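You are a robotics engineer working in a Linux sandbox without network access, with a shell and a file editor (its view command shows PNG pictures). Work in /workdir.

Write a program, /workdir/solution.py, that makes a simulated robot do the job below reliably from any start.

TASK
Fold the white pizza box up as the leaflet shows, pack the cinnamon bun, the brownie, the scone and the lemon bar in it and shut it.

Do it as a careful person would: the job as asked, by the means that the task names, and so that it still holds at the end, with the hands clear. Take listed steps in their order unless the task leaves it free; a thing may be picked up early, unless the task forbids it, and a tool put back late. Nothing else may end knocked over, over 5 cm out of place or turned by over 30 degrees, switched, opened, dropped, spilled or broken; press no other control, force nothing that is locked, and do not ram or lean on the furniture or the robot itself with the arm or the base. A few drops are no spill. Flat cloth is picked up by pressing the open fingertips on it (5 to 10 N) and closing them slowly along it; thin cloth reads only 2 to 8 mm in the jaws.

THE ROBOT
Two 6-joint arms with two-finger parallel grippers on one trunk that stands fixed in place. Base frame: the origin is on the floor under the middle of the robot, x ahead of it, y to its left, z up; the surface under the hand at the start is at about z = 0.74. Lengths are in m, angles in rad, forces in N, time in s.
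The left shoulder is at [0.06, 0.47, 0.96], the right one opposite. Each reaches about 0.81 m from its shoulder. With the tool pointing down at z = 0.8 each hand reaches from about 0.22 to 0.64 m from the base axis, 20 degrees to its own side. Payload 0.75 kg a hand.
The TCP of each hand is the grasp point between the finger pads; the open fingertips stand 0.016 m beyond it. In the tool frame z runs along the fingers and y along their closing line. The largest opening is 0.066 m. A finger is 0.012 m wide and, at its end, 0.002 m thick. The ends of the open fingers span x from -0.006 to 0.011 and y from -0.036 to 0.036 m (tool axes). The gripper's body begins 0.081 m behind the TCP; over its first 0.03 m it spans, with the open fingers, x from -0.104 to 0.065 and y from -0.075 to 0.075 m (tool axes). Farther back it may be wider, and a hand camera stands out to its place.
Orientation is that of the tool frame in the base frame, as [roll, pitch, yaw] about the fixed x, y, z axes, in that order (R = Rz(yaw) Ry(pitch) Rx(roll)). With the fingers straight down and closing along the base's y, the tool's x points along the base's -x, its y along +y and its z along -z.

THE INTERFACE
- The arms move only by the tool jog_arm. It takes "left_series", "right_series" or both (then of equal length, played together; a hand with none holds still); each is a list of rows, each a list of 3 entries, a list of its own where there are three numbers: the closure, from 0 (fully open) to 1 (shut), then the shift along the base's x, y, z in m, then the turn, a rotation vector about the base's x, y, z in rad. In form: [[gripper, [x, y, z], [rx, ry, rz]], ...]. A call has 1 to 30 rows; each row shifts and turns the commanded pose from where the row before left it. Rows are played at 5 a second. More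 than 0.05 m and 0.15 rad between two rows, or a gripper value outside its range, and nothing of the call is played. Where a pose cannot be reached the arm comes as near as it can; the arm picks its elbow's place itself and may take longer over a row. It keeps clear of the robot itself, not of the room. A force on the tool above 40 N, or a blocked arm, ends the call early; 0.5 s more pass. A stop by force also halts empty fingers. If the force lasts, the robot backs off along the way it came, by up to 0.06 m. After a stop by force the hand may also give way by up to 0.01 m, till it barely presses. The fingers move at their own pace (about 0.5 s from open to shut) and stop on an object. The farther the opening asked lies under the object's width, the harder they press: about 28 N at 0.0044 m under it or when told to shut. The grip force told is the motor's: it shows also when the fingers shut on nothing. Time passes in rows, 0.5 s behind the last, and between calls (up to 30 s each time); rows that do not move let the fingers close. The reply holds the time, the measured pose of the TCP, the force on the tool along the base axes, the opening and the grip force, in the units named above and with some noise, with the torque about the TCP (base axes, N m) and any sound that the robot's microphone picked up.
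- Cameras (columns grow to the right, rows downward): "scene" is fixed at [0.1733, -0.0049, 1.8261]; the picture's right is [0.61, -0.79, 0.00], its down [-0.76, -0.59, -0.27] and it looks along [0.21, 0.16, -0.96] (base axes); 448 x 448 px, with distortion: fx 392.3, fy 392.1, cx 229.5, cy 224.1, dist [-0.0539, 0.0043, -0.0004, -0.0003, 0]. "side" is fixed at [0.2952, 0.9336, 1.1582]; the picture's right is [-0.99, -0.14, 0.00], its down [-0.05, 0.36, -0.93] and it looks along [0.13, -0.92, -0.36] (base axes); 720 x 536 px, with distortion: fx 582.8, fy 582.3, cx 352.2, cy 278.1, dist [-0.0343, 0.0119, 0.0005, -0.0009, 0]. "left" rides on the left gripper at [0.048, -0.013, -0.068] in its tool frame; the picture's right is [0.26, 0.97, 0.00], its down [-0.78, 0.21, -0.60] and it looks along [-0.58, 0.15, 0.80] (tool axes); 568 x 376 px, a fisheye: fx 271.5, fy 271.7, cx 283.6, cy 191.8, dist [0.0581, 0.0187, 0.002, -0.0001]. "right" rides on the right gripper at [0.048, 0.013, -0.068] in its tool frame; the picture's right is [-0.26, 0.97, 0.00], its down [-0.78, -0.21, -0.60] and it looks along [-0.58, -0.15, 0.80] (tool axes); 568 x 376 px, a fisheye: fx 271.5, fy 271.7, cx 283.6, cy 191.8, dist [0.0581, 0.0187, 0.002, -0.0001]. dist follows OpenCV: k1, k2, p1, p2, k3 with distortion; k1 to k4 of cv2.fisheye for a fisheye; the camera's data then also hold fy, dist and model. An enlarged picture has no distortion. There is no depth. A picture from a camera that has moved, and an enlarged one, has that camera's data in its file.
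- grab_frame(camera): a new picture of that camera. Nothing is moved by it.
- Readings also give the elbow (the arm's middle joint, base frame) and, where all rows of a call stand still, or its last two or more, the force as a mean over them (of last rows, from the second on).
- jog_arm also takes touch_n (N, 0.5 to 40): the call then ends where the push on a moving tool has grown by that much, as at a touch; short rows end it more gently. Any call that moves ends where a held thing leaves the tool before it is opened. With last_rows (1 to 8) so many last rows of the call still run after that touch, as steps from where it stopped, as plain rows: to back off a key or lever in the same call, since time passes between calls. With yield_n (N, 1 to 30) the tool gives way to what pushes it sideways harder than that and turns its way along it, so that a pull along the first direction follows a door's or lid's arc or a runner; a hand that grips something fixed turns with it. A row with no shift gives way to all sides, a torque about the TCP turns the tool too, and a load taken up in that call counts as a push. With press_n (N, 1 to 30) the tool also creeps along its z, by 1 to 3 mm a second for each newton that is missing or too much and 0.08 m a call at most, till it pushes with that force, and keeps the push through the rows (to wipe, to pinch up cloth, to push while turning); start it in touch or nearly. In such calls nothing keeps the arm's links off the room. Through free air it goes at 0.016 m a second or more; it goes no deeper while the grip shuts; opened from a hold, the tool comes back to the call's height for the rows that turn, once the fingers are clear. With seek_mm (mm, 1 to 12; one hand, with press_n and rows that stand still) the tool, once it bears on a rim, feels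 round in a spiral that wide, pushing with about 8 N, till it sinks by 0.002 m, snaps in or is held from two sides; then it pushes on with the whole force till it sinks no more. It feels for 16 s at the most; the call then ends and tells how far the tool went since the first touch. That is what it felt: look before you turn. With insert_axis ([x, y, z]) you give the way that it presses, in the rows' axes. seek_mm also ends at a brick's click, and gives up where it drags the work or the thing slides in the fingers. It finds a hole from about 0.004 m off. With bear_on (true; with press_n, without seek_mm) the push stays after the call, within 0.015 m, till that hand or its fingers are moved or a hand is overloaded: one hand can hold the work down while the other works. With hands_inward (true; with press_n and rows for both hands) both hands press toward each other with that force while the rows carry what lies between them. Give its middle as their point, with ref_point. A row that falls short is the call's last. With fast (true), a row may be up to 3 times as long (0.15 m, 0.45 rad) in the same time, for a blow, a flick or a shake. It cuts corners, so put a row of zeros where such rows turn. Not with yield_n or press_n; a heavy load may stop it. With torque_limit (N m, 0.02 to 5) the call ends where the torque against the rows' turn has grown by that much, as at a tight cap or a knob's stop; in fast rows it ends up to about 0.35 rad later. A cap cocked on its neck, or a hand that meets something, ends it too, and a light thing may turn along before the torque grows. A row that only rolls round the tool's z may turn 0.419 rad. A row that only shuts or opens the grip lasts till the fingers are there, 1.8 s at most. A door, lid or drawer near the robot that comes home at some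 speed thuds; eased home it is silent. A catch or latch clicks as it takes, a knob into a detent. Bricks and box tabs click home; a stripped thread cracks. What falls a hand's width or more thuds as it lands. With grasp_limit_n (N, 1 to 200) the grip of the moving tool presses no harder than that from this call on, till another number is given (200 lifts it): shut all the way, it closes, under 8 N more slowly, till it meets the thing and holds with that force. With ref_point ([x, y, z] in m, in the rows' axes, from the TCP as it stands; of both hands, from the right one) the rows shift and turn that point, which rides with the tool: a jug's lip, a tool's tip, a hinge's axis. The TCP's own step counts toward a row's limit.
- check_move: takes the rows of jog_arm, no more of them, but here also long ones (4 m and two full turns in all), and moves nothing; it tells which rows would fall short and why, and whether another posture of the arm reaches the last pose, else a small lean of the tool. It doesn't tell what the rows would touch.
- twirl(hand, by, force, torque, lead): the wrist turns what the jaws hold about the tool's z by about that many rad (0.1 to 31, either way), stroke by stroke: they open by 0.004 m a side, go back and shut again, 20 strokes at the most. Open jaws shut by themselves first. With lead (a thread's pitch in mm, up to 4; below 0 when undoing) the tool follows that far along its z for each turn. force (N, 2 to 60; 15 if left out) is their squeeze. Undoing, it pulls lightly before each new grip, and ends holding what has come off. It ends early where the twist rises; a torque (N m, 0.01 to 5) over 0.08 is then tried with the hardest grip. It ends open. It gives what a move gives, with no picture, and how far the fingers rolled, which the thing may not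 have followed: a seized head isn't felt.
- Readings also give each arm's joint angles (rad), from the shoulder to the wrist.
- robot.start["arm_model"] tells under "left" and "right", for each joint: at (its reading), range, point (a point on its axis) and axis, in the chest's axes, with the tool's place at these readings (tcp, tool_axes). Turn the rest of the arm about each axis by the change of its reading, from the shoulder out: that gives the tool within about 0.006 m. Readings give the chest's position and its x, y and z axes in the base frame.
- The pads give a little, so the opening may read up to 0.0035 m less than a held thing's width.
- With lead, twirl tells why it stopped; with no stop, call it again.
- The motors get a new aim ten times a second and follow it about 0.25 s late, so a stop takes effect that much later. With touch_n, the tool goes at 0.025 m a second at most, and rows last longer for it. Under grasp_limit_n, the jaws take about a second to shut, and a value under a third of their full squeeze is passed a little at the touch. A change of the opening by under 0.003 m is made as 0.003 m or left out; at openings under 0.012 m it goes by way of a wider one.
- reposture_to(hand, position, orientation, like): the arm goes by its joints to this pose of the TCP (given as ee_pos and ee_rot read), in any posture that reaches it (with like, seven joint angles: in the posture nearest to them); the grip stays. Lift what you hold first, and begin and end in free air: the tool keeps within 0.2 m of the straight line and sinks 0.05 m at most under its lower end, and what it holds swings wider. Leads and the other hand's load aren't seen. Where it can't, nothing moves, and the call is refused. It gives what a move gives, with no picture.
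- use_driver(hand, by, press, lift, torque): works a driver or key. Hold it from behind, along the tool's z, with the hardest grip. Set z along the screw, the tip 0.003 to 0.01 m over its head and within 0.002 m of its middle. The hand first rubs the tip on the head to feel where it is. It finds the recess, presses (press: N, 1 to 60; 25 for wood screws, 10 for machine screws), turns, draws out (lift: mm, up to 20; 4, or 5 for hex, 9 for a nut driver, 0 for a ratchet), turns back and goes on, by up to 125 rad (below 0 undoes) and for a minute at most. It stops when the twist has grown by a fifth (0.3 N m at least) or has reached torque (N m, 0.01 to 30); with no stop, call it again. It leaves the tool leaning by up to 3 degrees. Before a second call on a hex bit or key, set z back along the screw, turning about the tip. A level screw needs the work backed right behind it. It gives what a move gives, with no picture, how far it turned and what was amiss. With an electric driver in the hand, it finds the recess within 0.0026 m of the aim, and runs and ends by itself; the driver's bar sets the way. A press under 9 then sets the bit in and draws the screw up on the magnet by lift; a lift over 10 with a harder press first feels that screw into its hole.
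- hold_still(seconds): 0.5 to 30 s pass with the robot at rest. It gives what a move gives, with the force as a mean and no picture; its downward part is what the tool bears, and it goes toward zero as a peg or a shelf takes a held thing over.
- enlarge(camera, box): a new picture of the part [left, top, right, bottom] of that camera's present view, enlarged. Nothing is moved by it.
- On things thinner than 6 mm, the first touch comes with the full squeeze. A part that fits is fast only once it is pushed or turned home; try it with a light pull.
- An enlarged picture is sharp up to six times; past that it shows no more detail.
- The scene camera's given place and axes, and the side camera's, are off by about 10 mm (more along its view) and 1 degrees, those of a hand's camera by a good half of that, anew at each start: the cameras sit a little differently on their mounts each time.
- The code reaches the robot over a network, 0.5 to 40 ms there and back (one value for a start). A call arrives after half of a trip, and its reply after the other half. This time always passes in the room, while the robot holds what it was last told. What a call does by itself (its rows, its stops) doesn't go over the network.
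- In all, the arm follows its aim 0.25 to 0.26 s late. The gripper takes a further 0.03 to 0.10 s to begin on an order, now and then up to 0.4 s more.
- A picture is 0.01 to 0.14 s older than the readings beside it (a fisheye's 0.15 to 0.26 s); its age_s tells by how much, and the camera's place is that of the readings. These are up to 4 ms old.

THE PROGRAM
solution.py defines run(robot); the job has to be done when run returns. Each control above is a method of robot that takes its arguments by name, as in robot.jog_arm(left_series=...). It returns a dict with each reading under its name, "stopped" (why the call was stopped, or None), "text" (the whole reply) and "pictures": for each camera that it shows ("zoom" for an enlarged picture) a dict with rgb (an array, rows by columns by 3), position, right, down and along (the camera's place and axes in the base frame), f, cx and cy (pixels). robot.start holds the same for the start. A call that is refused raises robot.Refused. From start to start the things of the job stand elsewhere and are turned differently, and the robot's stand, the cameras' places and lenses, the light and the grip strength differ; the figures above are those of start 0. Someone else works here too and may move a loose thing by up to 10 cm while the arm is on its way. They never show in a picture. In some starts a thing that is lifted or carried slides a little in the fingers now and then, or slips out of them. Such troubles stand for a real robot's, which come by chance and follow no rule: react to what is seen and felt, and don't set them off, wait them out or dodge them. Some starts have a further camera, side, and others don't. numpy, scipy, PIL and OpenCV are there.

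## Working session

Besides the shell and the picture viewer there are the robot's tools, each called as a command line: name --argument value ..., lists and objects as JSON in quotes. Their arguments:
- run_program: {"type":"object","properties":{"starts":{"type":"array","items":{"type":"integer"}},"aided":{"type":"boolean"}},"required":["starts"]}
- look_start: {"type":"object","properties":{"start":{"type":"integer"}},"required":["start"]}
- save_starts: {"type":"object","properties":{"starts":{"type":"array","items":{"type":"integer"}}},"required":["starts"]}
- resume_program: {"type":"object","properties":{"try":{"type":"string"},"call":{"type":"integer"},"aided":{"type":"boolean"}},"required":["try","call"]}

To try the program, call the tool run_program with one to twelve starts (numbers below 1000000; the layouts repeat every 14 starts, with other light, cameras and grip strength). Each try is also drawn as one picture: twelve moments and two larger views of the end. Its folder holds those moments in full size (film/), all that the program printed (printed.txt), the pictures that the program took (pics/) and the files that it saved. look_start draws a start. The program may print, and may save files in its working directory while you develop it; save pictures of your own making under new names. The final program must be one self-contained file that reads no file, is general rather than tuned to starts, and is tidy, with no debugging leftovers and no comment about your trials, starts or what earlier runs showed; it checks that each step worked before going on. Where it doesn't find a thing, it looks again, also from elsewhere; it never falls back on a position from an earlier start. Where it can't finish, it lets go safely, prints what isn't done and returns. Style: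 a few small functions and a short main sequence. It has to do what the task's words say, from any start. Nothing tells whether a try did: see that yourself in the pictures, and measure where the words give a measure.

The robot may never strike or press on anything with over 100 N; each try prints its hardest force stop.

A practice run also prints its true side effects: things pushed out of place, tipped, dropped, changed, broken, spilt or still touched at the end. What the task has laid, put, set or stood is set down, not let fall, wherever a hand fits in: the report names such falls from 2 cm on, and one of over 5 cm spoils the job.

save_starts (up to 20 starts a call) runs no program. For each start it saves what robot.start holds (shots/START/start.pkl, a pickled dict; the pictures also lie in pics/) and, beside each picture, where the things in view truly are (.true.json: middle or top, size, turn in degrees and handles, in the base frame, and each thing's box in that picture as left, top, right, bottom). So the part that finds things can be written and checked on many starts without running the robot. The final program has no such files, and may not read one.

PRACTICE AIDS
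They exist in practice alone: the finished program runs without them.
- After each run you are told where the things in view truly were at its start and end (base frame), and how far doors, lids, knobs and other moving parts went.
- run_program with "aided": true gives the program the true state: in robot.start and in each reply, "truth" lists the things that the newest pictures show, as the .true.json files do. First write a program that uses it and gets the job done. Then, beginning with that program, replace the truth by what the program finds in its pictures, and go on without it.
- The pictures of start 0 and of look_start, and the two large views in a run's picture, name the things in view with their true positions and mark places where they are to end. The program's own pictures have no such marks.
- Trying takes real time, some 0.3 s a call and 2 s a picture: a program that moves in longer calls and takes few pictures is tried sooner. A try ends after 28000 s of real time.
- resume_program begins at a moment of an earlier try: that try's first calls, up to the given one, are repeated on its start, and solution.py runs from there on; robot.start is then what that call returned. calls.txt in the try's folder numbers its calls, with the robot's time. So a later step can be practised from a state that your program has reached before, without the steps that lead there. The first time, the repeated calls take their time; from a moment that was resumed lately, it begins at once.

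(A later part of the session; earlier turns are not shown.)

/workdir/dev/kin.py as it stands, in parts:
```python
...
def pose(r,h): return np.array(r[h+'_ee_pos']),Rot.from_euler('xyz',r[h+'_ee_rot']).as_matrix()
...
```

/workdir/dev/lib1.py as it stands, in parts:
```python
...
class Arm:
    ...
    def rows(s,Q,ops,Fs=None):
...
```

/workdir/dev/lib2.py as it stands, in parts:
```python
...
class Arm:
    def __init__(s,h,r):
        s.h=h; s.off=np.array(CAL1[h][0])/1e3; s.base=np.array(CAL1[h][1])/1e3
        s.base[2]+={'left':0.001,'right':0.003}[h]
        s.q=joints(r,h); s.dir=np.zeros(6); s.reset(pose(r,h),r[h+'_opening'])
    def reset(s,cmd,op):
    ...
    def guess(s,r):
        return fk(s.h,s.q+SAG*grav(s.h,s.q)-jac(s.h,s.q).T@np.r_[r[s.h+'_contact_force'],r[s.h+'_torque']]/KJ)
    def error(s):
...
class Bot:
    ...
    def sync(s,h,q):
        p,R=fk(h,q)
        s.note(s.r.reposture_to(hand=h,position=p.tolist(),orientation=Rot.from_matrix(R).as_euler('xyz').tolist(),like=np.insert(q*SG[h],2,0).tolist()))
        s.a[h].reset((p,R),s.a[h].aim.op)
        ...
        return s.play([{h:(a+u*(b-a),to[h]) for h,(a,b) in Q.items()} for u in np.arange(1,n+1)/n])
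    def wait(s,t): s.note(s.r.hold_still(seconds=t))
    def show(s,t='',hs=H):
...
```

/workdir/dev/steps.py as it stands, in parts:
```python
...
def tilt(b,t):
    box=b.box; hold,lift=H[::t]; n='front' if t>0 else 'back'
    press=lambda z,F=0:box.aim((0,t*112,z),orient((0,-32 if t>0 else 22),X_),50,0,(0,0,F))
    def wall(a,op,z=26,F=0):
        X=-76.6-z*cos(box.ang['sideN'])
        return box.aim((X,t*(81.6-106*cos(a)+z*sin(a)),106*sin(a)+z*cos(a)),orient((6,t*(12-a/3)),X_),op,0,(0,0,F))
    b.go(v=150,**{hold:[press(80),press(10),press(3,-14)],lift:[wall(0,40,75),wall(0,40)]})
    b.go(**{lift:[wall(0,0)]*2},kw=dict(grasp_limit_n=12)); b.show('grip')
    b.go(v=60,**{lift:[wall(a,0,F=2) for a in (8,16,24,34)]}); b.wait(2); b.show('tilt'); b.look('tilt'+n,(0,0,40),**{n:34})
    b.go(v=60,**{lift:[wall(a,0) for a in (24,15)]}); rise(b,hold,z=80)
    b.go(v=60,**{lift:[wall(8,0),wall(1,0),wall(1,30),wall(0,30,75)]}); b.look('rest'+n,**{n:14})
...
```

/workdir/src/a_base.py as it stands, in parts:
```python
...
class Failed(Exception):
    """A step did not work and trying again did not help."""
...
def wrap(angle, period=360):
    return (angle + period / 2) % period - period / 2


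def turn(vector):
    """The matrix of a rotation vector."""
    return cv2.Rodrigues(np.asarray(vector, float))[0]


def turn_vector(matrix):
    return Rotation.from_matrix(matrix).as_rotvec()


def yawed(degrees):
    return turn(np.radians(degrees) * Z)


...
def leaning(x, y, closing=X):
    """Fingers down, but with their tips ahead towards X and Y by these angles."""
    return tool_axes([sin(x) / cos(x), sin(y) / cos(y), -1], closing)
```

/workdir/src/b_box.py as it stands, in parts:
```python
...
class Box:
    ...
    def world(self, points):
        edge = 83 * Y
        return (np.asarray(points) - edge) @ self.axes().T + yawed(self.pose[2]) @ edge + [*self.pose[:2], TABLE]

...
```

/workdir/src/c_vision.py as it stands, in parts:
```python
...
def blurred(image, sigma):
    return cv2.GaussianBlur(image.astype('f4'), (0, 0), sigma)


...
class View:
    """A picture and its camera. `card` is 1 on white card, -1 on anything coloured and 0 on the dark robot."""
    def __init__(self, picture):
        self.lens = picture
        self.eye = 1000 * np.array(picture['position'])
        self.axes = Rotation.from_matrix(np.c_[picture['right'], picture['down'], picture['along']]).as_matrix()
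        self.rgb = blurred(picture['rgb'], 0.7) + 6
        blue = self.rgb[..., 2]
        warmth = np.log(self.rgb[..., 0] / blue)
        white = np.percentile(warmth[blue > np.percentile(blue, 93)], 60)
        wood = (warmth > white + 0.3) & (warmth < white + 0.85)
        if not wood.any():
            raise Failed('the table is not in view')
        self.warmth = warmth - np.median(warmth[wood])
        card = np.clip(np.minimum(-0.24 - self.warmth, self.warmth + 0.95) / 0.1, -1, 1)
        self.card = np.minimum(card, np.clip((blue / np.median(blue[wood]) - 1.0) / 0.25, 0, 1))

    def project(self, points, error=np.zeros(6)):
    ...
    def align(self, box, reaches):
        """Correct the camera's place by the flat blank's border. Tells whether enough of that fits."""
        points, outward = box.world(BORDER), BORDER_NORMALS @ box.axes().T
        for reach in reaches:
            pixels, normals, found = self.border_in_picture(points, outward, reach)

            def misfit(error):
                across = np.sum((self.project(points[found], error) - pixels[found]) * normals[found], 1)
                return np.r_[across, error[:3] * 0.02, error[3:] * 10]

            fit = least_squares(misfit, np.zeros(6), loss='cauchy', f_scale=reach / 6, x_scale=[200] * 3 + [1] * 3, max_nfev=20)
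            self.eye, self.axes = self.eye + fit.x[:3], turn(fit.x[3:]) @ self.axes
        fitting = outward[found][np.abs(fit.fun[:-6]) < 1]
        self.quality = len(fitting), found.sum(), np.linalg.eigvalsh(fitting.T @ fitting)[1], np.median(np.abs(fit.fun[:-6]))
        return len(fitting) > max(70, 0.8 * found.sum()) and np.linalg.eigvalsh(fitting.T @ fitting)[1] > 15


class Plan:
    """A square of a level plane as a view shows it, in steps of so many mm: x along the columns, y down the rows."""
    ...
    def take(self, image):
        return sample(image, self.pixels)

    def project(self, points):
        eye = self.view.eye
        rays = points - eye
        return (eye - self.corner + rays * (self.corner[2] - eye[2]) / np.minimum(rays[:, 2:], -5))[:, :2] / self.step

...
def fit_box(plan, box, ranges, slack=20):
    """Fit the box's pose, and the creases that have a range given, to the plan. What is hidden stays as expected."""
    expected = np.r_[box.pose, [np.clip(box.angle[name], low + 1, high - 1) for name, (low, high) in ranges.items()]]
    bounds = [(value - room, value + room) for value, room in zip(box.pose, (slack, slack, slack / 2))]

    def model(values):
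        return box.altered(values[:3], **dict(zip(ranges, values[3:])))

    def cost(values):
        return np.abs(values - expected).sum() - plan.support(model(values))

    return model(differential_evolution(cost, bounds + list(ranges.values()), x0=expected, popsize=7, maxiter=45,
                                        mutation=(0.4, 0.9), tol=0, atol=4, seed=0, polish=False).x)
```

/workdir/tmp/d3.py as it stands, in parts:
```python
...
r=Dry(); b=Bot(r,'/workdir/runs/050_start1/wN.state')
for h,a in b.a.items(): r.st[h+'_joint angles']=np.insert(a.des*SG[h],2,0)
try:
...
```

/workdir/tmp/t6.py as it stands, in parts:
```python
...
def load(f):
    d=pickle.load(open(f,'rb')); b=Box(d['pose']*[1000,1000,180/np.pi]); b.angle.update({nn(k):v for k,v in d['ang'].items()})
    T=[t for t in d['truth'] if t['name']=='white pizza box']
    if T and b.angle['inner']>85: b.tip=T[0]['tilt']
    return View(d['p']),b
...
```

```bash
cd /workdir; python3 - <<'E'
s=open('src/c_vision.py').read()
i=s.index('    return model(differential_evolution'); 
s=s[:i]+'''    best = differential_evolution(cost, bounds + list(ranges.values()), x0=expected, popsize=7, maxiter=40,
                                  mutation=(0.4, 0.9), tol=0, atol=4, seed=0, polish=False).x
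    for k, (low, high) in enumerate(ranges.values(), 3):
        best = min([best] + [np.r_[best[:k], angle, best[k + 1:]] for angle in np.arange(low, high, 1.5)], key=cost)
    return model(best)


@dataclass
class Pastry:
    """`seen` is the height of the outline that shows, `period` the turn after which it looks the same."""
    name: str
    length: float
    width: float
    seen: float
    period: float
    spot: tuple


PASTRIES = [Pastry('cinnamon bun', 54, 54, 18, 0, (-27, -42)), Pastry('lemon bar', 56, 38, 18, 180, (35, -42)),
            Pastry('brownie', 48, 48, 13, 90, (-30, 25)), Pastry('scone', 49, 49, 26, 0, (30, 25))]


def pastry_patterns(pastry, yaw, step):
    """What the pastry's top looks like: on wood and, for the white lemon bar, on card too."""
    reach = int((pastry.length / 2 + 8) / step)
    y, x = step * np.mgrid[-reach:reach + 1, -reach:reach + 1]
    along, across = x * cos(yaw) + y * sin(yaw), y * cos(yaw) - x * sin(yaw)
    outside = (np.maximum(abs(along) - pastry.length / 2, abs(across) - pastry.width / 2) if pastry.period
               else np.hypot(x, y) - pastry.width / 2 + 3 * (pastry.name == 'scone'))
    top, icing = (np.clip(0.5 - (outside + inset) / step, 0, 1).astype('f4') for inset in (0, 2.5))
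    return [top - 2 * icing, top - icing] if pastry.name == 'lemon bar' else [top]


def find_pastry(view, pastry, centre, half, foot, step=1.5):
    """How well the pastry fits (up to 1), its foot's middle and its yaw, if it stands `foot` above the table."""
    plan = Plan(view, [*centre[:2], TABLE + foot + pastry.seen], half + 40, step)
    warmth, light = plan.take(view.warmth), np.log(plan.take(view.rgb[..., 1]) + 1)
    middle = 7 / step
    grain = blurred(np.abs(blurred(light, 1 / step) - blurred(light, 3 / step)), middle)
    colour = blurred(warmth, middle)
    image, likeness = {
        'cinnamon bun': (cv2.medianBlur(np.minimum(warmth, 0.3), 5), np.minimum(grain / 0.04, colour / 0.1 + 0.5)),
        'scone': (warmth, np.minimum(2 - grain / 0.025, colour / 0.1 + 0.5)),
        'brownie': (-cv2.medianBlur(light, 5), np.minimum(colour / 0.1 + 3, blurred(light, 5 * middle) / 0.25 - blurred(light, middle) / 0.25)),
        'lemon bar': (np.minimum(warmth, 0.5), -colour / 0.2)}[pastry.name]
    matches = []
    for yaw in np.arange(0, pastry.period or 1, 5):
        for pattern in pastry_patterns(pastry, yaw, step):
            edge = len(pattern) // 2
            scores = cv2.matchTemplate(image, pattern, cv2.TM_CCOEFF_NORMED) * np.clip(likeness, 0, 1)[edge:-edge, edge:-edge]
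            _, score, _, (column, row) = cv2.minMaxLoc(scores)
            matches.append((score, *plan.points[row + edge, column + edge, :2], yaw))
    score, x, y, yaw = max(matches)
    return score, np.array([x, y, TABLE + foot]), yaw


'''
open('src/c_vision.py','w').write(s)
E
cat > tmp/t7.py <<'E'
import pickle,time,glob,sys
exec(''.join(open(f).read() for f in sorted(glob.glob('src/[abc]_*.py'))))
np.set_printoptions(linewidth=200,suppress=True,precision=1)
TP=np.load('dev/trueposes.npy'); H={}
for s in range(14,26):
    d=pickle.load(open(f'runs/056_start{s}/parked.pkl','rb')); T={t['name']:t for t in d['truth']}
    tb=Box(TP[s%14]*[1000,1000,180/np.pi]); z=View(d['blank']); z.align(tb,(50,25,12,6,3,2))
    for key,half,step in (('food',130,1.5),('scene',500,2.5)):
        v=View(d[key]); v.eye,v.axes=z.eye,z.axes; c=np.mean([T[p.name]['centre'] for p in PASTRIES],0)*1000; line=''; t=time.time()
        for p in PASTRIES:
            sc,P,yaw=find_pastry(v,p,c if key=='food' else (450,100),half,10,step); e=P[:2]-np.array(T[p.name]['centre'][:2])*1000
            line+=' | %.2f %s %s'%(sc,e,'%d'%wrap(yaw-T[p.name]['yaw'],p.period) if p.period else '')
            if key=='food': r=(P-v.eye)[:2]/1050; H.setdefault(p.name,[]).append((e@r,r@r))
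        print(s,key[0],line,'%.1fs'%(time.time()-t))
print({k:np.sum(v,0)[0]/np.sum(v,0)[1] for k,v in H.items()})
E
python3 tmp/t7.py
```

```text
14 f  | 0.96 [-0.8 -2.5]  | 0.90 [ 0.7 -1. ] 1 | 0.74 [-2.8 -1.5] 0 | 0.97 [-0.8 -1.5]  0.1s
14 s  | 0.60 [ 0.  -2.5]  | 0.80 [ 1.5 -1. ] 1 | 0.83 [-2.5 -0.5] 0 | 0.94 [ 0.5 -1.5]  0.3s
15 f  | 0.95 [-2.  -4.2]  | 0.82 [ 0.5 -1.7] -2 | 0.63 [-6.  -5.7] -3 | 0.94 [-0.5 -2.2]  0.1s
15 s  | 0.93 [-2.  -3.5]  | 0.77 [1. 0.] -2 | 0.66 [-3.5 -4.5] -3 | 0.92 [-3.  -2.5]  0.2s
16 f  | 0.96 [-1.2 -6.5]  | 0.84 [ 0.3 -1. ] 0 | 0.68 [-9.7 75. ] -6 | 0.96 [-0.2 -2. ]  0.1s
16 s  | 0.86 [ -5.5 -92.5]  | 0.73 [0. 1.] -5 | 0.72 [-3.5 -6. ] -1 | 0.94 [-1.5 -2.5]  0.2s
17 f  | 0.97 [-0.3 -2.5]  | 0.89 [ 1.2 -2. ] 1 | 0.67 [-13.8  -3.5] 0 | 0.96 [ 0.2 -1.5]  0.1s
17 s  | 0.95 [-1.5 -1.5]  | 0.83 [ 1.5 -2.5] 1 | 0.71 [-76. -50.] 30 | 0.96 [ 1. -1.]  0.2s
18 f  | 0.92 [-3.2 -4.5]  | 0.82 [-0.2 -1.5] -1 | 0.65 [-13.8  80. ] 43 | 0.87 [-1.2 -2.5]  0.1s
18 s  | 0.90 [-5.5 -5. ]  | 0.78 [ 0. -2.] -1 | 0.82 [-3.  -3.5] -2 | 0.79 [-6. -8.]  0.2s
19 f  | 0.94 [-4.2 -2.5]  | 0.88 [ 0.8 -2.5] 1 | 0.70 [-14.8  -4.5] 0 | 0.95 [-0.2 -1.5]  0.1s
19 s  | 0.94 [-3. -3.]  | 0.79 [ 1.5 -3. ] 1 | 1.00 [450.  312.5] -5 | 0.94 [-1.5 -2.5]  0.2s
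20 f  | 0.94 [ 2.5 -3. ]  | 0.87 [ 0.  -1.5] 1 | 0.42 [ -11.5 -102. ] 5 | 0.68 [-0.5 -0.5]  0.1s
20 s  | 0.85 [89.5  0.5]  | 0.78 [ 0.  -1.5] -4 | 0.70 [-7. -5.] -5 | 0.90 [-4. -4.]  0.2s
21 f  | 0.92 [-3.3 -7. ]  | 0.79 [-0.3 -2. ] -2 | 0.63 [-3.3 -8. ] 2 | 0.96 [-1.3 -4.5]  0.1s
21 s  | 0.82 [ -9.  -93.5]  | 0.73 [1.5 0. ] -2 | 0.67 [-165.5  343. ] -8 | 0.95 [-1.  -3.5]  0.2s
22 f  | 0.96 [-3.5  1.8]  | 0.86 [-0.5 -0.8] 2 | 0.70 [ 64.  -41.2] -14 | 0.95 [-0.5 -0.8]  0.1s
22 s  | 0.95 [-2.  0.]  | 0.79 [ 0.  -1.5] 2 | 0.72 [ 63. -39.] -19 | 0.94 [0.  0.5]  0.2s
23 f  | 0.66 [-1.  -0.2]  | 0.91 [-0.5 -1.2] 1 | 0.48 [ 60.  -43.8] -10 | 0.96 [-0.5 -1.8]  0.1s
23 s  | 0.94 [-1.  -1.5]  | 0.85 [-1.  -2.5] 1 | 1.00 [451.5  79.5] 10 | 0.95 [ 1. -3.]  0.2s
24 f  | 0.93 [ 0.8 -0.2]  | 0.87 [-0.8 -0.2] -1 | 0.75 [ 2.2 -2.8] -2 | 0.93 [ 0.2 -1.8]  0.1s
24 s  | 0.89 [0.5 0.5]  | 0.80 [-0.5  0. ] -1 | 1.00 [-352.5  516. ] 23 | 0.86 [-2.5 -1. ]  0.2s
25 f  | 0.91 [-1.5 -7.5]  | 0.82 [ 0. -1.] 1 | 0.64 [-2.5 -9.5] 0 | 0.95 [-1. -5.]  0.1s
25 s  | 0.45 [ 3. -4.]  | 0.73 [0.5 0.5] 1 | 0.69 [-2.5 -7.5] -5 | 0.92 [-2.5 -5. ]  0.2s
{'cinnamon bun': np.float64(-11.930456397643896), 'lemon bar': np.float64(-2.4929832083939627), 'brownie': np.float64(24.63020935384971), 'scone': np.float64(-6.670504045030152)}
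```

```bash
cd /workdir; cat > tmp/v4.py <<'E'
import pickle,time,glob,sys
exec(''.join(open(f).read() for f in sorted(glob.glob('src/[abc]_*.py'))))
TP=np.load('dev/trueposes.npy'); rows=[]
for s in (16,18,20,21,23,24):
    d=pickle.load(open(f'runs/056_start{s}/parked.pkl','rb')); T={t['name']:t for t in d['truth']}
    tb=Box(TP[s%14]*[1000,1000,180/np.pi]); z=View(d['blank']); z.align(tb,(50,25,12,6,3,2))
    v=View(d['food']); v.eye,v.axes=z.eye,z.axes; c=np.mean([T[p.name]['centre'] for p in PASTRIES],0)*1000
    P=Plan(v,[*c[:2],772],115,0.8); rgb=P.take(v.rgb); L=np.log(rgb+1e-3); rg=L[...,0]-L[...,1]; gb=L[...,1]-L[...,2]
    cm=lambda a,k:cv2.applyColorMap(np.clip((a-np.median(a))*k+110,0,255).astype('u1'),cv2.COLORMAP_TURBO)
    ims=[np.clip(rgb[...,::-1],0,255).astype('u1').copy(),cm(rg,400),cm(gb,300),cm(rg-0.6*gb,500),cm(L[...,1],100)]
    for p in PASTRIES:
        u=P.project(np.array([[*np.array(T[p.name]['centre'][:2])*1000,772]]))[0]
        for im in ims: cv2.circle(im,tuple(np.round(u).astype(int).tolist()),int(p.width/1.6),(255,255,255),1)
    rows.append(np.hstack(ims))
cv2.imwrite('tmp/m.png',np.vstack(rows))
E
python3 tmp/v4.py
```

```text
(no output)
```

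View /workdir/tmp/m.png

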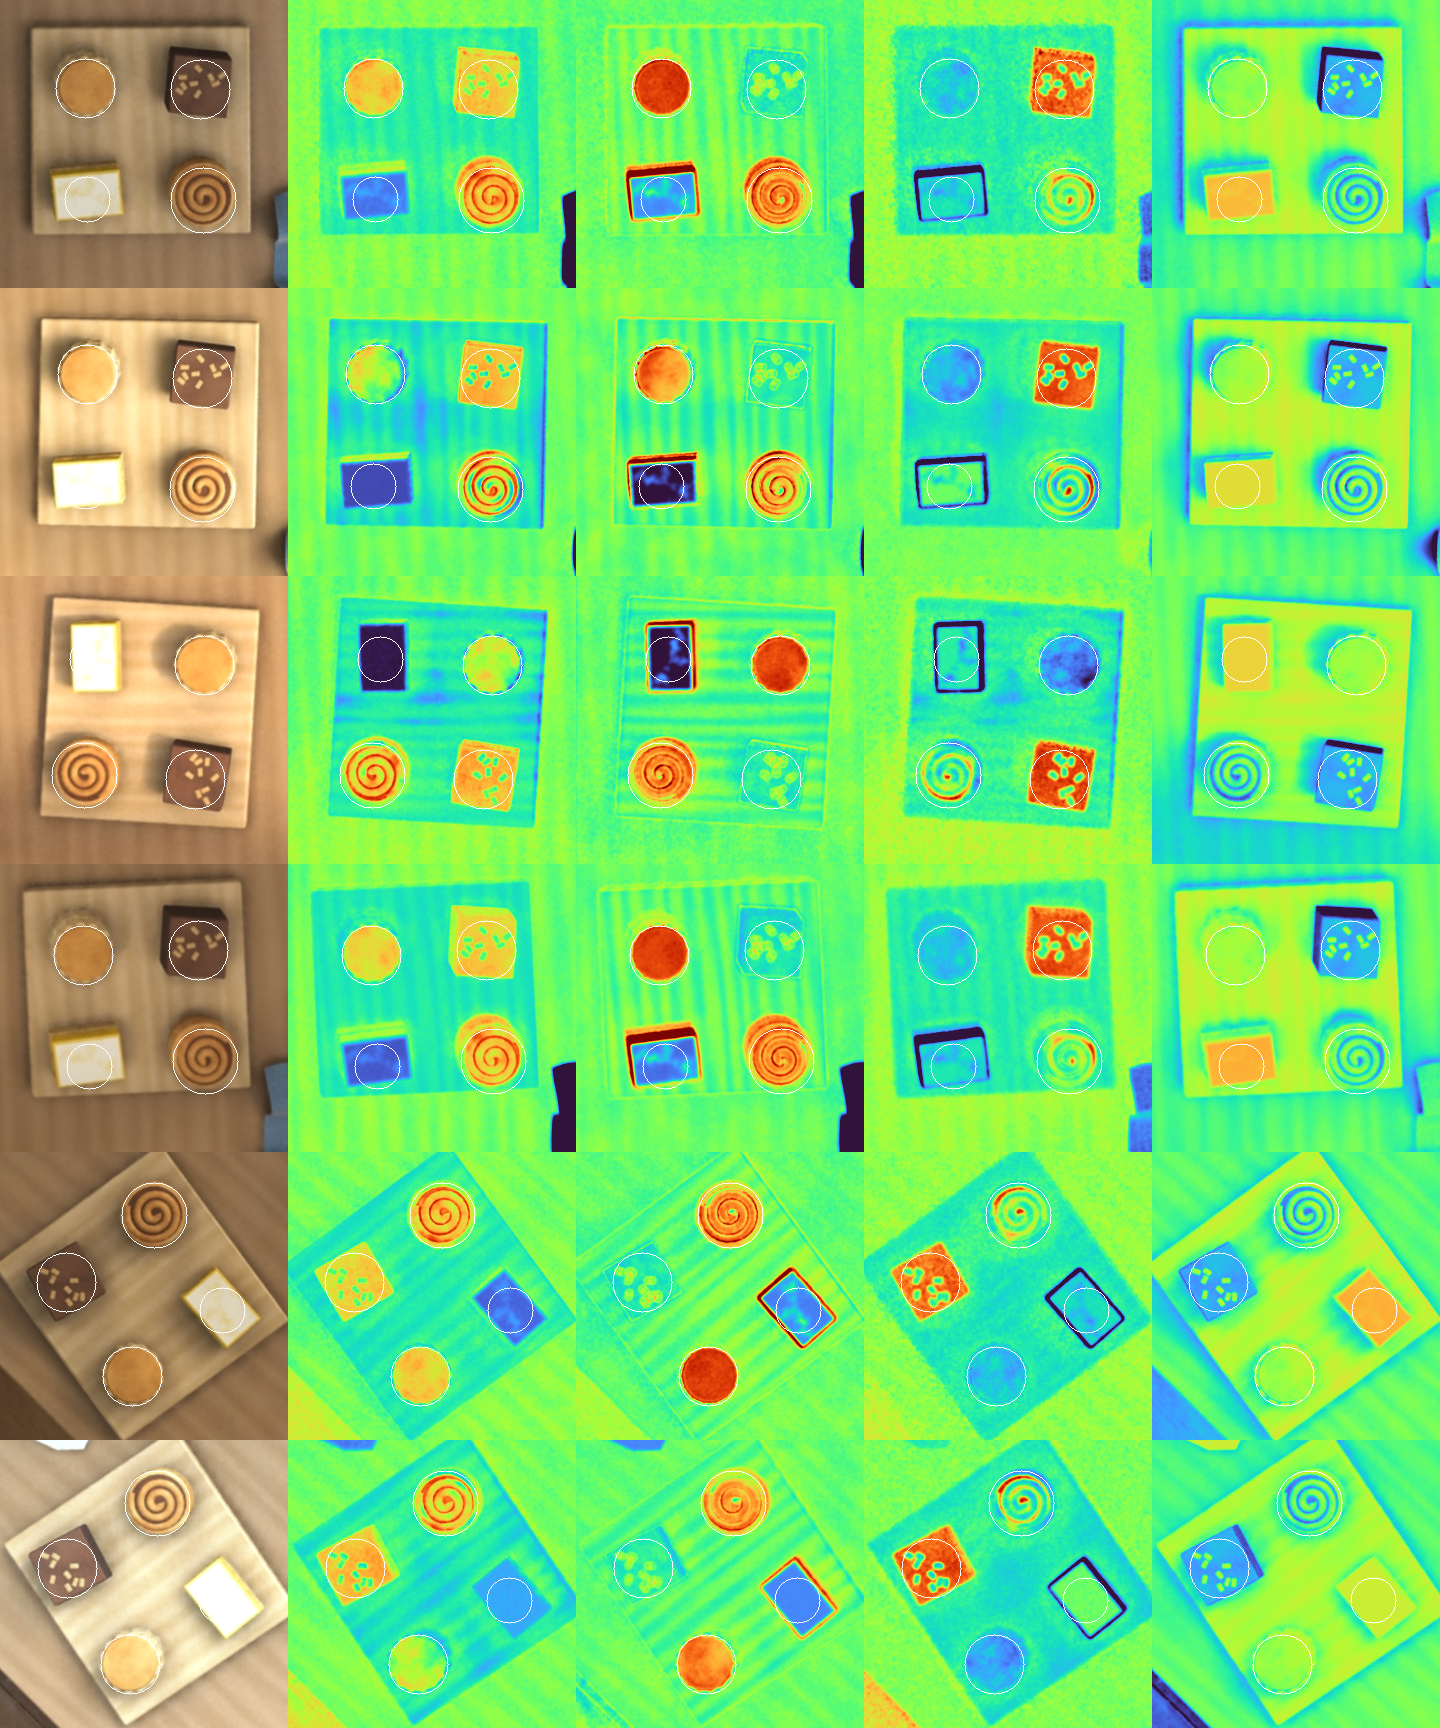

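```bash
cd /workdir; python3 - <<'E'
s=open('src/c_vision.py').read()
i=s.index("    warmth, light = plan.take"); j=s.index("    matches = []\n    for yaw in np.arange(0, pastry")
s=s[:i]+'''    red, green, blue = np.moveaxis(np.log(np.maximum(plan.take(view.rgb), 6)), -1, 0)
    yellow = cv2.medianBlur(green - blue, 3)
    cocoa = cv2.morphologyEx(blurred(red - green - 0.6 * yellow, 1), cv2.MORPH_CLOSE, np.ones((5, 5), 'u1'))
    grain = blurred(np.abs(blurred(green, 1 / step) - blurred(green, 3 / step)), 6 / step)

    def stands_out(image):
        return (blurred(image, 7 / step) - blurred(image, 35 / step)) / 0.08

    image, likeness = {'cinnamon bun': (yellow, np.minimum(stands_out(yellow), grain / 0.015 - 1)),
                       'scone': (yellow, np.minimum(stands_out(yellow), 2 - grain / 0.015)),
                       'brownie': (cocoa, stands_out(cocoa) * 1.5),
                       'lemon bar': (np.minimum(yellow, np.median(yellow) + 0.4), blurred(plan.card, 7 / step) + 0.3)}[pastry.name]
'''+s[j:]
s=s.replace("54, 54, 18, 0","54, 54, 11, 0").replace("48, 48, 13, 90","48, 48, 12, 90").replace("49, 49, 26, 0","49, 49, 23, 0")
s=s.replace("pastry.width / 2 + 3 * (pastry.name == 'scone')","pastry.width / 2 + 2 * (pastry.name == 'scone')")
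open('src/c_vision.py','w').write(s)
s=open('src/b_box.py').read()
for a,b in (('127.4','127.6'),('125.5','125.7'),('137.3','137.5'),('187.5','187.9'),('190.5','190.9'),('328.9','329.4'),('114.9','115.1'),('262.8','263.3'),('279.6','280.1'),('115.4','115.6')): s=s.replace(a,b)
open('src/b_box.py','w').write(s)
E
python3 tmp/t7.py
```

```text
14 f  | 0.93 [-0.8 -1. ]  | 0.87 [ 0.7 -1. ] 1 | 0.93 [0.2 0. ] 0 | 0.98 [-0.8  0. ]  0.1s
14 s  | 0.83 [2.5 0. ]  | 0.82 [ 1.5 -1. ] 1 | 0.87 [ 2.5 -0.5] 0 | 0.94 [ 0.5 -1.5]  0.3s
15 f  | 0.91 [-0.5 -1.2]  | 0.81 [ 0.5 -1.7] -2 | 0.91 [0.  0.3] -3 | 0.97 [ 1.  -0.7]  0.1s
15 s  | 0.93 [-2.   1.5]  | 0.80 [1. 0.] -2 | 0.88 [1.5 0.5] -3 | 0.94 [-0.5  0. ]  0.3s
16 f  | 0.93 [ 0.3 -2. ]  | 0.73 [0.3 0.5] 0 | 0.88 [-0.7 -1.5] -1 | 0.98 [-0.2 -0.5]  0.1s
16 s  | 0.95 [-0.5  0. ]  | 0.77 [0. 1.] 0 | 0.86 [-1.   1.5] -1 | 0.94 [-1.5  0. ]  0.3s
17 f  | 0.94 [ 1.2 -1. ]  | 0.86 [ 1.2 -0.5] 1 | 0.93 [ 1.2 -0.5] 0 | 0.98 [ 0.2 -1.5]  0.1s
17 s  | 0.94 [ 1.  -1.5]  | 0.85 [1.5 0. ] 1 | 0.91 [1.5 0. ] 0 | 0.96 [ 1. -1.]  0.3s
18 f  | 0.86 [-1.8 -1.5]  | 0.85 [1.2 0. ] -1 | 0.92 [-0.2 -1. ] -2 | 0.94 [-1.2 -1. ]  0.1s
18 s  | 0.90 [-5.5 -2.5]  | 0.81 [ 0. -2.] -1 | 0.88 [-0.5 -1. ] -2 | 0.89 [-6.  -5.5]  0.3s
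19 f  | 0.93 [-1.2 -1. ]  | 0.93 [ 0.8 -1. ] 1 | 0.91 [0.2 0. ] 0 | 0.98 [-0.2 -1.5]  0.1s
19 s  | 0.94 [-0.5 -0.5]  | 0.83 [ 1.5 -0.5] 1 | 0.87 [0. 0.] 0 | 0.95 [ 1.  -2.5]  0.3s
20 f  | 0.93 [ 1.  -1.5]  | 0.38 [169.5  -4.5] -89 | 0.92 [0.5 0. ] 0 | 0.97 [-0.5 -0.5]  0.1s
20 s  | 0.58 [-5.5  0.5]  | 0.80 [-2.5 -1.5] -4 | 0.87 [-2.  0.] -5 | 0.94 [-1.5 -1.5]  0.3s
21 f  | 0.92 [-0.3 -2.5]  | 0.74 [-0.3 -0.5] -2 | 0.79 [-0.3  1. ] -3 | 0.98 [ 0.2 -1.5]  0.1s
21 s  | 0.42 [16. -1.]  | 0.76 [1.5 0. ] -2 | 0.86 [-0.5  0.5] 2 | 0.94 [-1. -1.]  0.3s
22 f  | 0.93 [-2.   0.2]  | 0.82 [-0.5 -0.8] 2 | 0.94 [-0.5 -0.8] 1 | 0.98 [-0.5 -0.8]  0.1s
22 s  | 0.95 [-2.  0.]  | 0.80 [ 0.  -1.5] -3 | 0.91 [ 0.5 -1.5] 1 | 0.95 [0.  0.5]  0.3s
23 f  | 0.93 [ 0.5 -0.2]  | 0.88 [-0.5 -1.2] 1 | 0.95 [ 0.  -0.2] 0 | 0.98 [ 1.  -0.2]  0.1s
23 s  | 0.92 [1.5 1. ]  | 0.84 [-1.  -2.5] 1 | 0.89 [ 1.5 -0.5] 0 | 0.96 [ 1.  -0.5]  0.3s
24 f  | 0.91 [ 0.8 -0.2]  | 0.90 [ 0.8 -0.2] -1 | 0.90 [-0.8  0.2] -2 | 0.96 [ 0.2 -0.2]  0.1s
24 s  | 0.90 [0.5 0.5]  | 0.84 [-0.5  0. ] -1 | 0.83 [-2.5 -1.5] -2 | 0.94 [-2.5 -1. ]  0.3s
25 f  | 0.90 [ 0. -3.]  | 0.78 [0.  0.5] 1 | 0.75 [2. 1.] 0 | 0.95 [-1. -2.]  0.1s
25 s  | 0.42 [5.5 3.5]  | 0.73 [0.5 3. ] -9 | 0.80 [0. 0.] -5 | 0.92 [-2.5 -2.5]  0.3s
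{'cinnamon bun': np.float64(-3.925741061650961), 'lemon bar': np.float64(-5.877761761262796), 'brownie': np.float64(0.8831077980722236), 'scone': np.float64(-2.144591800844041)}
```

```bash
cd /workdir; python3 - <<'E'
s=open('src/c_vision.py').read()
s=s.replace("""blurred(plan.card, 7 / step) + 0.3)}[pastry.name]""","""rimmed)}[pastry.name]""")
s=s.replace("""
    def stands_out(image):""","""    rimmed = (cv2.dilate(yellow, np.ones((int(50 / step),) * 2, 'u1')) - blurred(yellow, 7 / step)) / 0.3

    def stands_out(image):""")
s=s.replace("""        if not wood.any():
            raise Failed('the table is not in view')
""","""        wood |= not wood.any()
""")
s=s.replace("54, 54, 11, 0","54, 54, 8, 0").replace("56, 38, 18, 180","56, 38, 17, 180")
s=s.replace("> max(70, 0.8 * found.sum()) and np.linalg.eigvalsh(fitting.T @ fitting)[1] > 15","> max(60, 0.8 * found.sum()) and np.linalg.eigvalsh(fitting.T @ fitting)[1] > 12")
open('src/c_vision.py','w').write(s)
E
python3 tmp/t7.py | grep " f " | cut -c1-110
cat > src/d_arms.py <<'E'
# ---------------------------------------------------------------- the arms

HANDS = ('left', 'right')
UPPER_ARM, FOREARM, HAND = np.hypot(59.55, 300), 300, 199.7
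CROOK = np.arctan2(59.55, 300)
TOOL_ON_WRIST = turn(np.pi / 2 * Y)
JOINT_RANGE = np.array([[-3.05, -1.815, 0.42, -3.05, -1.83, -3.05], [3.05, 1.2217, 3.1, 3.05, 2.199, 3.05]])
JOINT_FRICTION = np.array([3, 14, 11, 4, 3, 7]) * 1e-3  # rad by which a joint trails
JOINT_STIFFNESS = np.array([80, 220, 200, 65, 100, 30]) * 1e3  # N mm per rad
JOINT_SAG = np.array([0, 2.7, 2.5, 15, 11, 0]) * 1e-6  # rad per N mm of the arm's own weight
FULL_OPENING = 66


@dataclass
class Aim:
    """Where a fingertip (-1 or 1, or 0 for midway between them) is to be, and the force that it is to exert."""
    point: np.ndarray
    axes: np.ndarray
    opening: float = 0
    finger: float = 0
    force: np.ndarray = field(default_factory=lambda: np.zeros(3))

    def lever(self):
        return self.axes @ [4, self.finger * self.opening / 2, 16]

    def tcp(self):
        return self.point - self.lever()

    def toward(self, other, share):
        blend = {name: getattr(self, name) + share * (getattr(other, name) - getattr(self, name))
                 for name in ('point', 'opening', 'finger', 'force')}
        return Aim(axes=turn(share * turn_vector(other.axes @ self.axes.T)) @ self.axes, **blend)

    def moved(self, shift):
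        return Aim(self.point + shift, self.axes, self.opening, self.finger)


def aim(box, point, axes, opening=0, finger=0, force=(0, 0, 0)):
    """An aim given in the box's frame. Its height is that of the fingertip's lowest corner."""
    corner = 5.5 * abs(axes[2, 0]) + 1.5 * abs(axes[2, 1])
    return Aim(box.world(point + corner * Z), box.axes() @ axes, opening, finger, yawed(box.pose[2]) @ force)


class Arm:
    """One arm's kinematics. `errors` are its joints' offsets, its shoulder's shift and turn, and its camera's."""

    def __init__(self, name, reply):
        self.name, self.side = name, 1 if name == 'left' else -1
        self.shoulder = np.array([60, 470 * self.side, 960.0])
        self.signs = np.array([-1, 1, 1, -1, 1, -1]) if name == 'left' else np.ones(6)
        self.errors, self.heading = np.zeros(18), np.zeros(6)
        self.read(reply)
        self.restart(self.joints, self.opening)

    def read(self, reply):
        self.joints = np.delete(reply[self.name + '_joint angles'], 2) * self.signs
        self.opening = 1000 * reply[self.name + '_opening']
        self.load = np.r_[reply[self.name + '_contact_force'], 1000 * np.array(reply[self.name + '_torque'])]

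    def restart(self, commanded, opening):
        """Go on from where the arm is, with these joint angles as the robot's last command."""
        self.commanded, self.wanted, self.sent = self.chain(commanded)[:2], self.joints, self.joints
        tcp, axes = self.tool(self.joints)
        self.aim = Aim(tcp + axes @ [4, 0, 16], axes, opening)

    def chain(self, joints):
        """The nominal TCP and tool axes, and a point on each joint's axis and its direction."""
        waist = turn(joints[0] * Z)
        elbow = self.shoulder + waist @ turn((joints[1] + CROOK) * Y) @ Z * UPPER_ARM
        forearm = waist @ turn((joints[1] + joints[2] - np.pi / 2) * Y)
        wrist = elbow + forearm[:, 0] * FOREARM
        bent = forearm @ turn(joints[3] * X) @ turn(joints[4] * Y)
        axes = bent @ turn(joints[5] * X) @ TOOL_ON_WRIST
        return (wrist + axes[:, 2] * HAND, axes, np.array([self.shoulder, self.shoulder, elbow, wrist, wrist, wrist]),
                np.array([Z, waist[:, 1], waist[:, 1], forearm[:, 0], bent[:, 1], bent[:, 0]]))

    def tool(self, joints):
        """The true TCP and tool axes at these readings."""
        tcp, axes, *_ = self.chain(joints + self.errors[:6])
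        lean = turn(self.errors[9:12])
        return self.shoulder + self.errors[6:9] + lean @ (tcp - self.shoulder), lean @ axes

    def camera(self, joints, eye, axes):
        """The true place and axes of the hand's camera, from those that are given at these readings."""
        (given_tcp, given, *_), (tcp, true) = self.chain(joints), self.tool(joints)
        return (tcp + true @ (given.T @ (eye - given_tcp) + self.errors[12:15]),
                true @ turn(self.errors[15:]) @ given.T @ axes)

    def solve(self, goal):
        """The joint readings that meet the aim, or None."""
        lean = turn(self.errors[9:12])
        axes = lean.T @ goal.axes
        wrist = lean.T @ (goal.tcp() - self.shoulder - self.errors[6:9]) - axes[:, 2] * HAND
        span = np.linalg.norm(wrist)
        if not 50 < span < UPPER_ARM + FOREARM:
            return None
        waist = np.arctan2(wrist[1], wrist[0])
        lift = np.arccos(wrist[2] / span) - np.arccos((UPPER_ARM ** 2 + span ** 2 - FOREARM ** 2) / (2 * UPPER_ARM * span)) - CROOK
        elbow = np.arccos((span ** 2 - UPPER_ARM ** 2 - FOREARM ** 2) / (2 * UPPER_ARM * FOREARM)) + CROOK
        rest = (turn(waist * Z) @ turn((lift + elbow - np.pi / 2) * Y)).T @ axes @ TOOL_ON_WRIST.T
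        joints = np.array([waist, lift, elbow, np.arctan2(rest[1, 0], -rest[2, 0]), np.arccos(np.clip(rest[0, 0], -1, 1)),
                           np.arctan2(rest[0, 1], rest[0, 2])]) - self.errors[:6]
        return joints if (joints > JOINT_RANGE[0]).all() and (joints < JOINT_RANGE[1]).all() else None

    def reaches(self, *goals):
        return all(self.solve(goal) is not None for goal in goals)

    def give(self, joints, force, torque):
        """How far the joints give way under a load at the TCP, and under the arm's own weight."""
        tcp, axes, points, lines = self.chain(joints)
        masses = [(points[1] + points[2]) / 2, (points[2] + points[3]) / 2, points[3] + axes @ [-20, 0, 100]]
        weight = sum(np.cross(lines, mass - points)[:, 2] * (np.arange(6) < borne) * newtons
                     for mass, borne, newtons in zip(masses, (2, 4, 6), (7.85, 8.83, 8.34)))
        return (np.cross(lines, tcp - points) @ force + lines @ torque) / JOINT_STIFFNESS, JOINT_SAG * weight

    def command(self, joints, goal):
        """The pose to ask for, so that in spite of friction and sag the arm comes to these joint angles."""
        push, sag = self.give(joints, goal.force, np.cross(goal.lever(), goal.force))
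        self.heading = np.clip(self.heading + (joints + push - self.sent) / 0.001, -1, 1)
        self.wanted, self.sent, self.aim = joints, joints + push, goal
        return self.chain(self.sent + sag + JOINT_FRICTION * self.heading)[:2]

    def after_stop(self):
        """A stop changes the robot's command; the load on the motors tells what it has become."""
        push, sag = self.give(self.joints, -self.load[:3], -self.load[3:])
        self.restart(self.joints + push + sag, self.aim.opening)

    def lag(self):
        """Where the fingertip is, from where it should be."""
        tcp, axes = self.tool(self.joints)
        return tcp + replace(self.aim, axes=axes).lever() - self.aim.point

    def aside(self):
        return Aim(np.array([240, 450 * self.side, TABLE + 290]), leaning(6, 0), self.aim.opening)


class Arms:
    """Moves both arms through aims."""

    def __init__(self, robot):
        self.robot, self.text = robot, ''
        self.arms = {hand: Arm(hand, robot.start) for hand in HANDS}
        self.left, self.right = self.arms.values()

    def call(self, control, **arguments):
        reply = getattr(self.robot, control)(**arguments)
        self.text = reply['text']
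        for arm in self.arms.values():
            arm.read(reply)
        return reply

    def wait(self, seconds):
        self.call('hold_still', seconds=seconds)

    def joints_for(self, hand, goal):
        joints = self.arms[hand].solve(goal)
        if joints is None:
            raise Failed(f'the {hand} hand cannot reach {goal.point.round()}')
        return joints

    def reposture(self, hand, goal):
        """Go by the robot's own planning; afterwards its command is known exactly."""
        arm, joints = self.arms[hand], self.joints_for(hand, goal)
        tcp, axes, *_ = arm.chain(joints)
        self.call('reposture_to', hand=hand, position=(tcp / 1000).tolist(), like=np.insert(joints * arm.signs, 2, 0).tolist(),
                  orientation=Rotation.from_matrix(axes).as_euler('xyz').tolist())
        arm.restart(joints, arm.aim.opening)

    def rows_to(self, poses):
        """The rows that take each hand's command to its next pose."""
        moves = {hand: (tcp - self.arms[hand].commanded[0], turn_vector(axes @ self.arms[hand].commanded[1].T))
                 for hand, (tcp, axes) in poses.items()}
        count = 1 + int(max(max(np.linalg.norm(shift) / 49, np.linalg.norm(spin) / 0.147) for shift, spin in moves.values()))
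        row = {}
        for hand, (shift, spin) in moves.items():
            arm = self.arms[hand]
            arm.commanded = poses[hand]
            row[hand + '_series'] = [float(np.clip(1 - arm.aim.opening / FULL_OPENING, 0, 1)),
                                     (shift / count / 1000).tolist(), (spin / count).tolist()]
        return [row] * count

    def play(self, steps, grip=None):
        rows = [row for step in steps
                for row in self.rows_to({hand: self.arms[hand].command(*goal) for hand, goal in step.items()})]
        for first in range(0, len(rows), 30):
            series = {key: [row[key] for row in rows[first:first + 30]] for key in rows[0]}
            stopped = self.call('jog_arm', **series, **({'grasp_limit_n': grip} if grip else {}))['stopped']
            if stopped:
                self.wait(1)
                for arm in self.arms.values():
                    arm.after_stop()
                raise Failed(stopped)

    def go(self, speed=100, spin=0.7, grip=None, **ways):
        """Move the named hands together, straight from aim to aim, at up to these mm/s and rad/s."""
        ways = {hand: way if isinstance(way, list) else [way] for hand, way in ways.items()}
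        steps, starts = [], {hand: self.arms[hand].aim for hand in ways}
        for k in range(max(map(len, ways.values()))):
            ends = {hand: way[min(k, len(way) - 1)] for hand, way in ways.items()}
            count = int(np.ceil(max(max(5 * np.linalg.norm(end.tcp() - start.tcp()) / speed,
                                        5 * np.linalg.norm(turn_vector(end.axes @ start.axes.T)) / spin,
                                        abs(end.opening - start.opening) / 22, np.linalg.norm(end.force - start.force) / 5, 0.5)
                                    for start, end in zip(starts.values(), ends.values()))))
            for share in np.arange(1, count + 1) / count:
                goals = {hand: starts[hand].toward(end, share) for hand, end in ends.items()}
                steps.append({hand: (self.joints_for(hand, goal), goal) for hand, goal in goals.items()})
            starts = ends
        self.play(steps, grip)

    def swing(self, **goals):
        """Move the named hands through free air, evenly in each joint."""
        ways = {hand: (self.arms[hand].wanted, self.joints_for(hand, goal)) for hand, goal in goals.items()}
        count = 2 + int(max(max(np.abs(end - start).max() / 0.12,
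                                np.linalg.norm(goals[hand].tcp() - self.arms[hand].aim.tcp()) / 40)
                            for hand, (start, end) in ways.items()))
        self.play([{hand: (start + share * (end - start), goals[hand]) for hand, (start, end) in ways.items()}
                   for share in np.arange(1, count + 1) / count])

    def rise(self, *hands, height=80):
        """Stop pushing and go straight up to at least this height over the table."""
        now = {hand: self.arms[hand].aim for hand in hands}
        self.go(150, **{hand: [at.moved(0), at.moved(max(0, TABLE + height - at.point[2]) * Z)] for hand, at in now.items()})

    def step_aside(self, *hands):
        self.swing(**{hand: self.arms[hand].aside() for hand in hands})


E
grep -rh "left the tool" runs/0[45]*/printed.txt | head -3; grep -rh "heard" runs/04*/printed.txt | sort | uniq -c | head -3
python3 - <<'E'
import pickle,glob,numpy as np
exec(''.join(open(f).read() for f in sorted(glob.glob('/workdir/src/[abcd]_*.py'))))
for s in range(14):
    r=pickle.load(open(f'/workdir/shots/{s}/start.pkl','rb')); a=[Arm(h,r) for h in HANDS]
    print(s,[(x.chain(x.joints)[0]-1000*np.array(r[x.name+'_ee_pos'])).round(1).tolist() for x in a],[np.round(1000*np.array(r[h+'_ee_pos'])).tolist() for h in HANDS],r['left_opening'],[round(float(np.abs(x.solve(x.aim)-x.joints).max()),5) for x in a])
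E
```

```text
14 f  | 0.93 [ 0.7 -1. ]  | 0.87 [ 0.7 -1. ] 1 | 0.93 [0.2 0. ] 0 | 0.98 [-0.8  0. ]  0.1s
15 f  | 0.91 [ 1.  -1.2]  | 0.80 [ 2.  -0.2] -2 | 0.91 [0.  0.3] -3 | 0.97 [ 1.  -0.7]  0.1s
16 f  | 0.93 [ 0.3 -0.5]  | 0.78 [0.3 0.5] 0 | 0.88 [-0.7 -1.5] -1 | 0.98 [-0.2 -0.5]  0.1s
17 f  | 0.94 [ 1.2 -1. ]  | 0.87 [ 1.2 -0.5] 1 | 0.93 [ 1.2 -0.5] 0 | 0.98 [ 0.2 -1.5]  0.1s
18 f  | 0.86 [-1.8 -1.5]  | 0.85 [1.2 0. ] -1 | 0.92 [-0.2 -1. ] -2 | 0.94 [-1.2 -1. ]  0.1s
19 f  | 0.93 [-1.2 -1. ]  | 0.92 [ 0.8 -1. ] 1 | 0.91 [0.2 0. ] 0 | 0.98 [-0.2 -1.5]  0.1s
20 f  | 0.94 [1. 0.]  | 0.90 [0. 0.] 1 | 0.92 [0.5 0. ] 0 | 0.97 [-0.5 -0.5]  0.1s
21 f  | 0.92 [-0.3 -1. ]  | 0.74 [ 1.2 -0.5] -2 | 0.79 [-0.3  1. ] -3 | 0.98 [ 0.2 -1.5]  0.1s
22 f  | 0.93 [-0.5 -1.2]  | 0.81 [-0.5 -0.8] 2 | 0.94 [-0.5 -0.8] 1 | 0.98 [-0.5 -0.8]  0.1s
23 f  | 0.93 [ 0.5 -0.2]  | 0.87 [-0.5 -1.2] 1 | 0.95 [ 0.  -0.2] 0 | 0.98 [ 1.  -0.2]  0.1s
24 f  | 0.90 [-0.8  1.2]  | 0.90 [ 0.8 -0.2] -1 | 0.90 [-0.8  0.2] -2 | 0.96 [ 0.2 -0.2]  0.1s
25 f  | 0.90 [ 0.  -1.5]  | 0.79 [0.  0.5] 1 | 0.75 [2. 1.] 0 | 0.95 [-1. -2.]  0.1s
  >> 210.9 stopped in row 2 (left hand): the held thing left the tool; the commanded pose is now the measured one
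  >> 451.6 stopped in row 6 (left hand): the held thing left the tool; the commanded pose is now the measured one
      1   >> 222.5 heard: click, click
0 [[0.2, 0.0, 0.4], [0.6, -0.4, 0.2]] [[363.0, 351.0, 1074.0], [351.0, -11.0, 965.0]] 0.0661 [0.0, 0.0]
1 [[-0.0, -0.0, -0.5], [-0.2, -0.1, -0.2]] [[348.0, 463.0, 1069.0], [286.0, -7.0, 944.0]] 0.066 [0.0, 0.0]
2 [[-0.3, 0.2, -0.4], [-0.1, 0.4, 0.0]] [[338.0, 467.0, 969.0], [287.0, 7.0, 996.0]] 0.066 [0.0, 0.0]
3 [[0.2, -0.2, 0.2], [-0.4, 0.3, 0.1]] [[368.0, 420.0, 1027.0], [350.0, -23.0, 1016.0]] 0.066 [0.0, 0.0]
4 [[-0.0, -0.0, -0.4], [0.1, -0.3, 0.3]] [[440.0, 381.0, 1021.0], [286.0, 18.0, 976.0]] 0.0659 [0.0, 0.0]
5 [[0.1, 0.2, -0.2], [-0.1, -0.2, 0.4]] [[379.0, 322.0, 981.0], [284.0, -48.0, 1065.0]] 0.0659 [0.0, 0.0]
6 [[-0.1, 0.1, -0.1], [-0.1, 0.3, 0.0]] [[322.0, 267.0, 1072.0], [288.0, 1.0, 1037.0]] 0.066 [0.0, 0.0]
7 [[-0.1, -0.0, 0.1], [0.3, -0.4, -0.1]] [[325.0, 343.0, 1065.0], [284.0, -46.0, 1058.0]] 0.0659 [0.0, 0.0]
8 [[0.0, 0.2, -0.3], [0.3, -0.3, -0.5]] [[336.0, 108.0, 990.0], [329.0, -129.0, 1052.0]] 0.066 [0.0, 0.0]
9 [[0.3, 0.1, 0.1], [-0.3, 0.3, 0.6]] [[336.0, 109.0, 1019.0], [375.0, -184.0, 992.0]] 0.0661 [0.0, 0.0]
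10 [[0.1, -0.6, 0.3], [-0.3, -0.2, 0.1]] [[348.0, 54.0, 967.0], [340.0, -243.0, 1027.0]] 0.066 [0.0, 0.0]
11 [[-0.5, -0.1, -0.0], [-0.4, 0.1, 0.7]] [[310.0, 485.0, 1043.0], [282.0, 48.0, 942.0]] 0.0661 [0.0, 0.0]
12 [[-0.0, -0.1, 0.1], [-0.5, 0.1, 0.1]] [[431.0, 254.0, 976.0], [270.0, -102.0, 1066.0]] 0.066 [0.0, 0.0]
13 [[0.1, -0.2, -0.1], [-0.4, 0.5, 0.5]] [[397.0, 421.0, 1062.0], [286.0, 16.0, 943.0]] 0.066 [0.0, 0.0]
```

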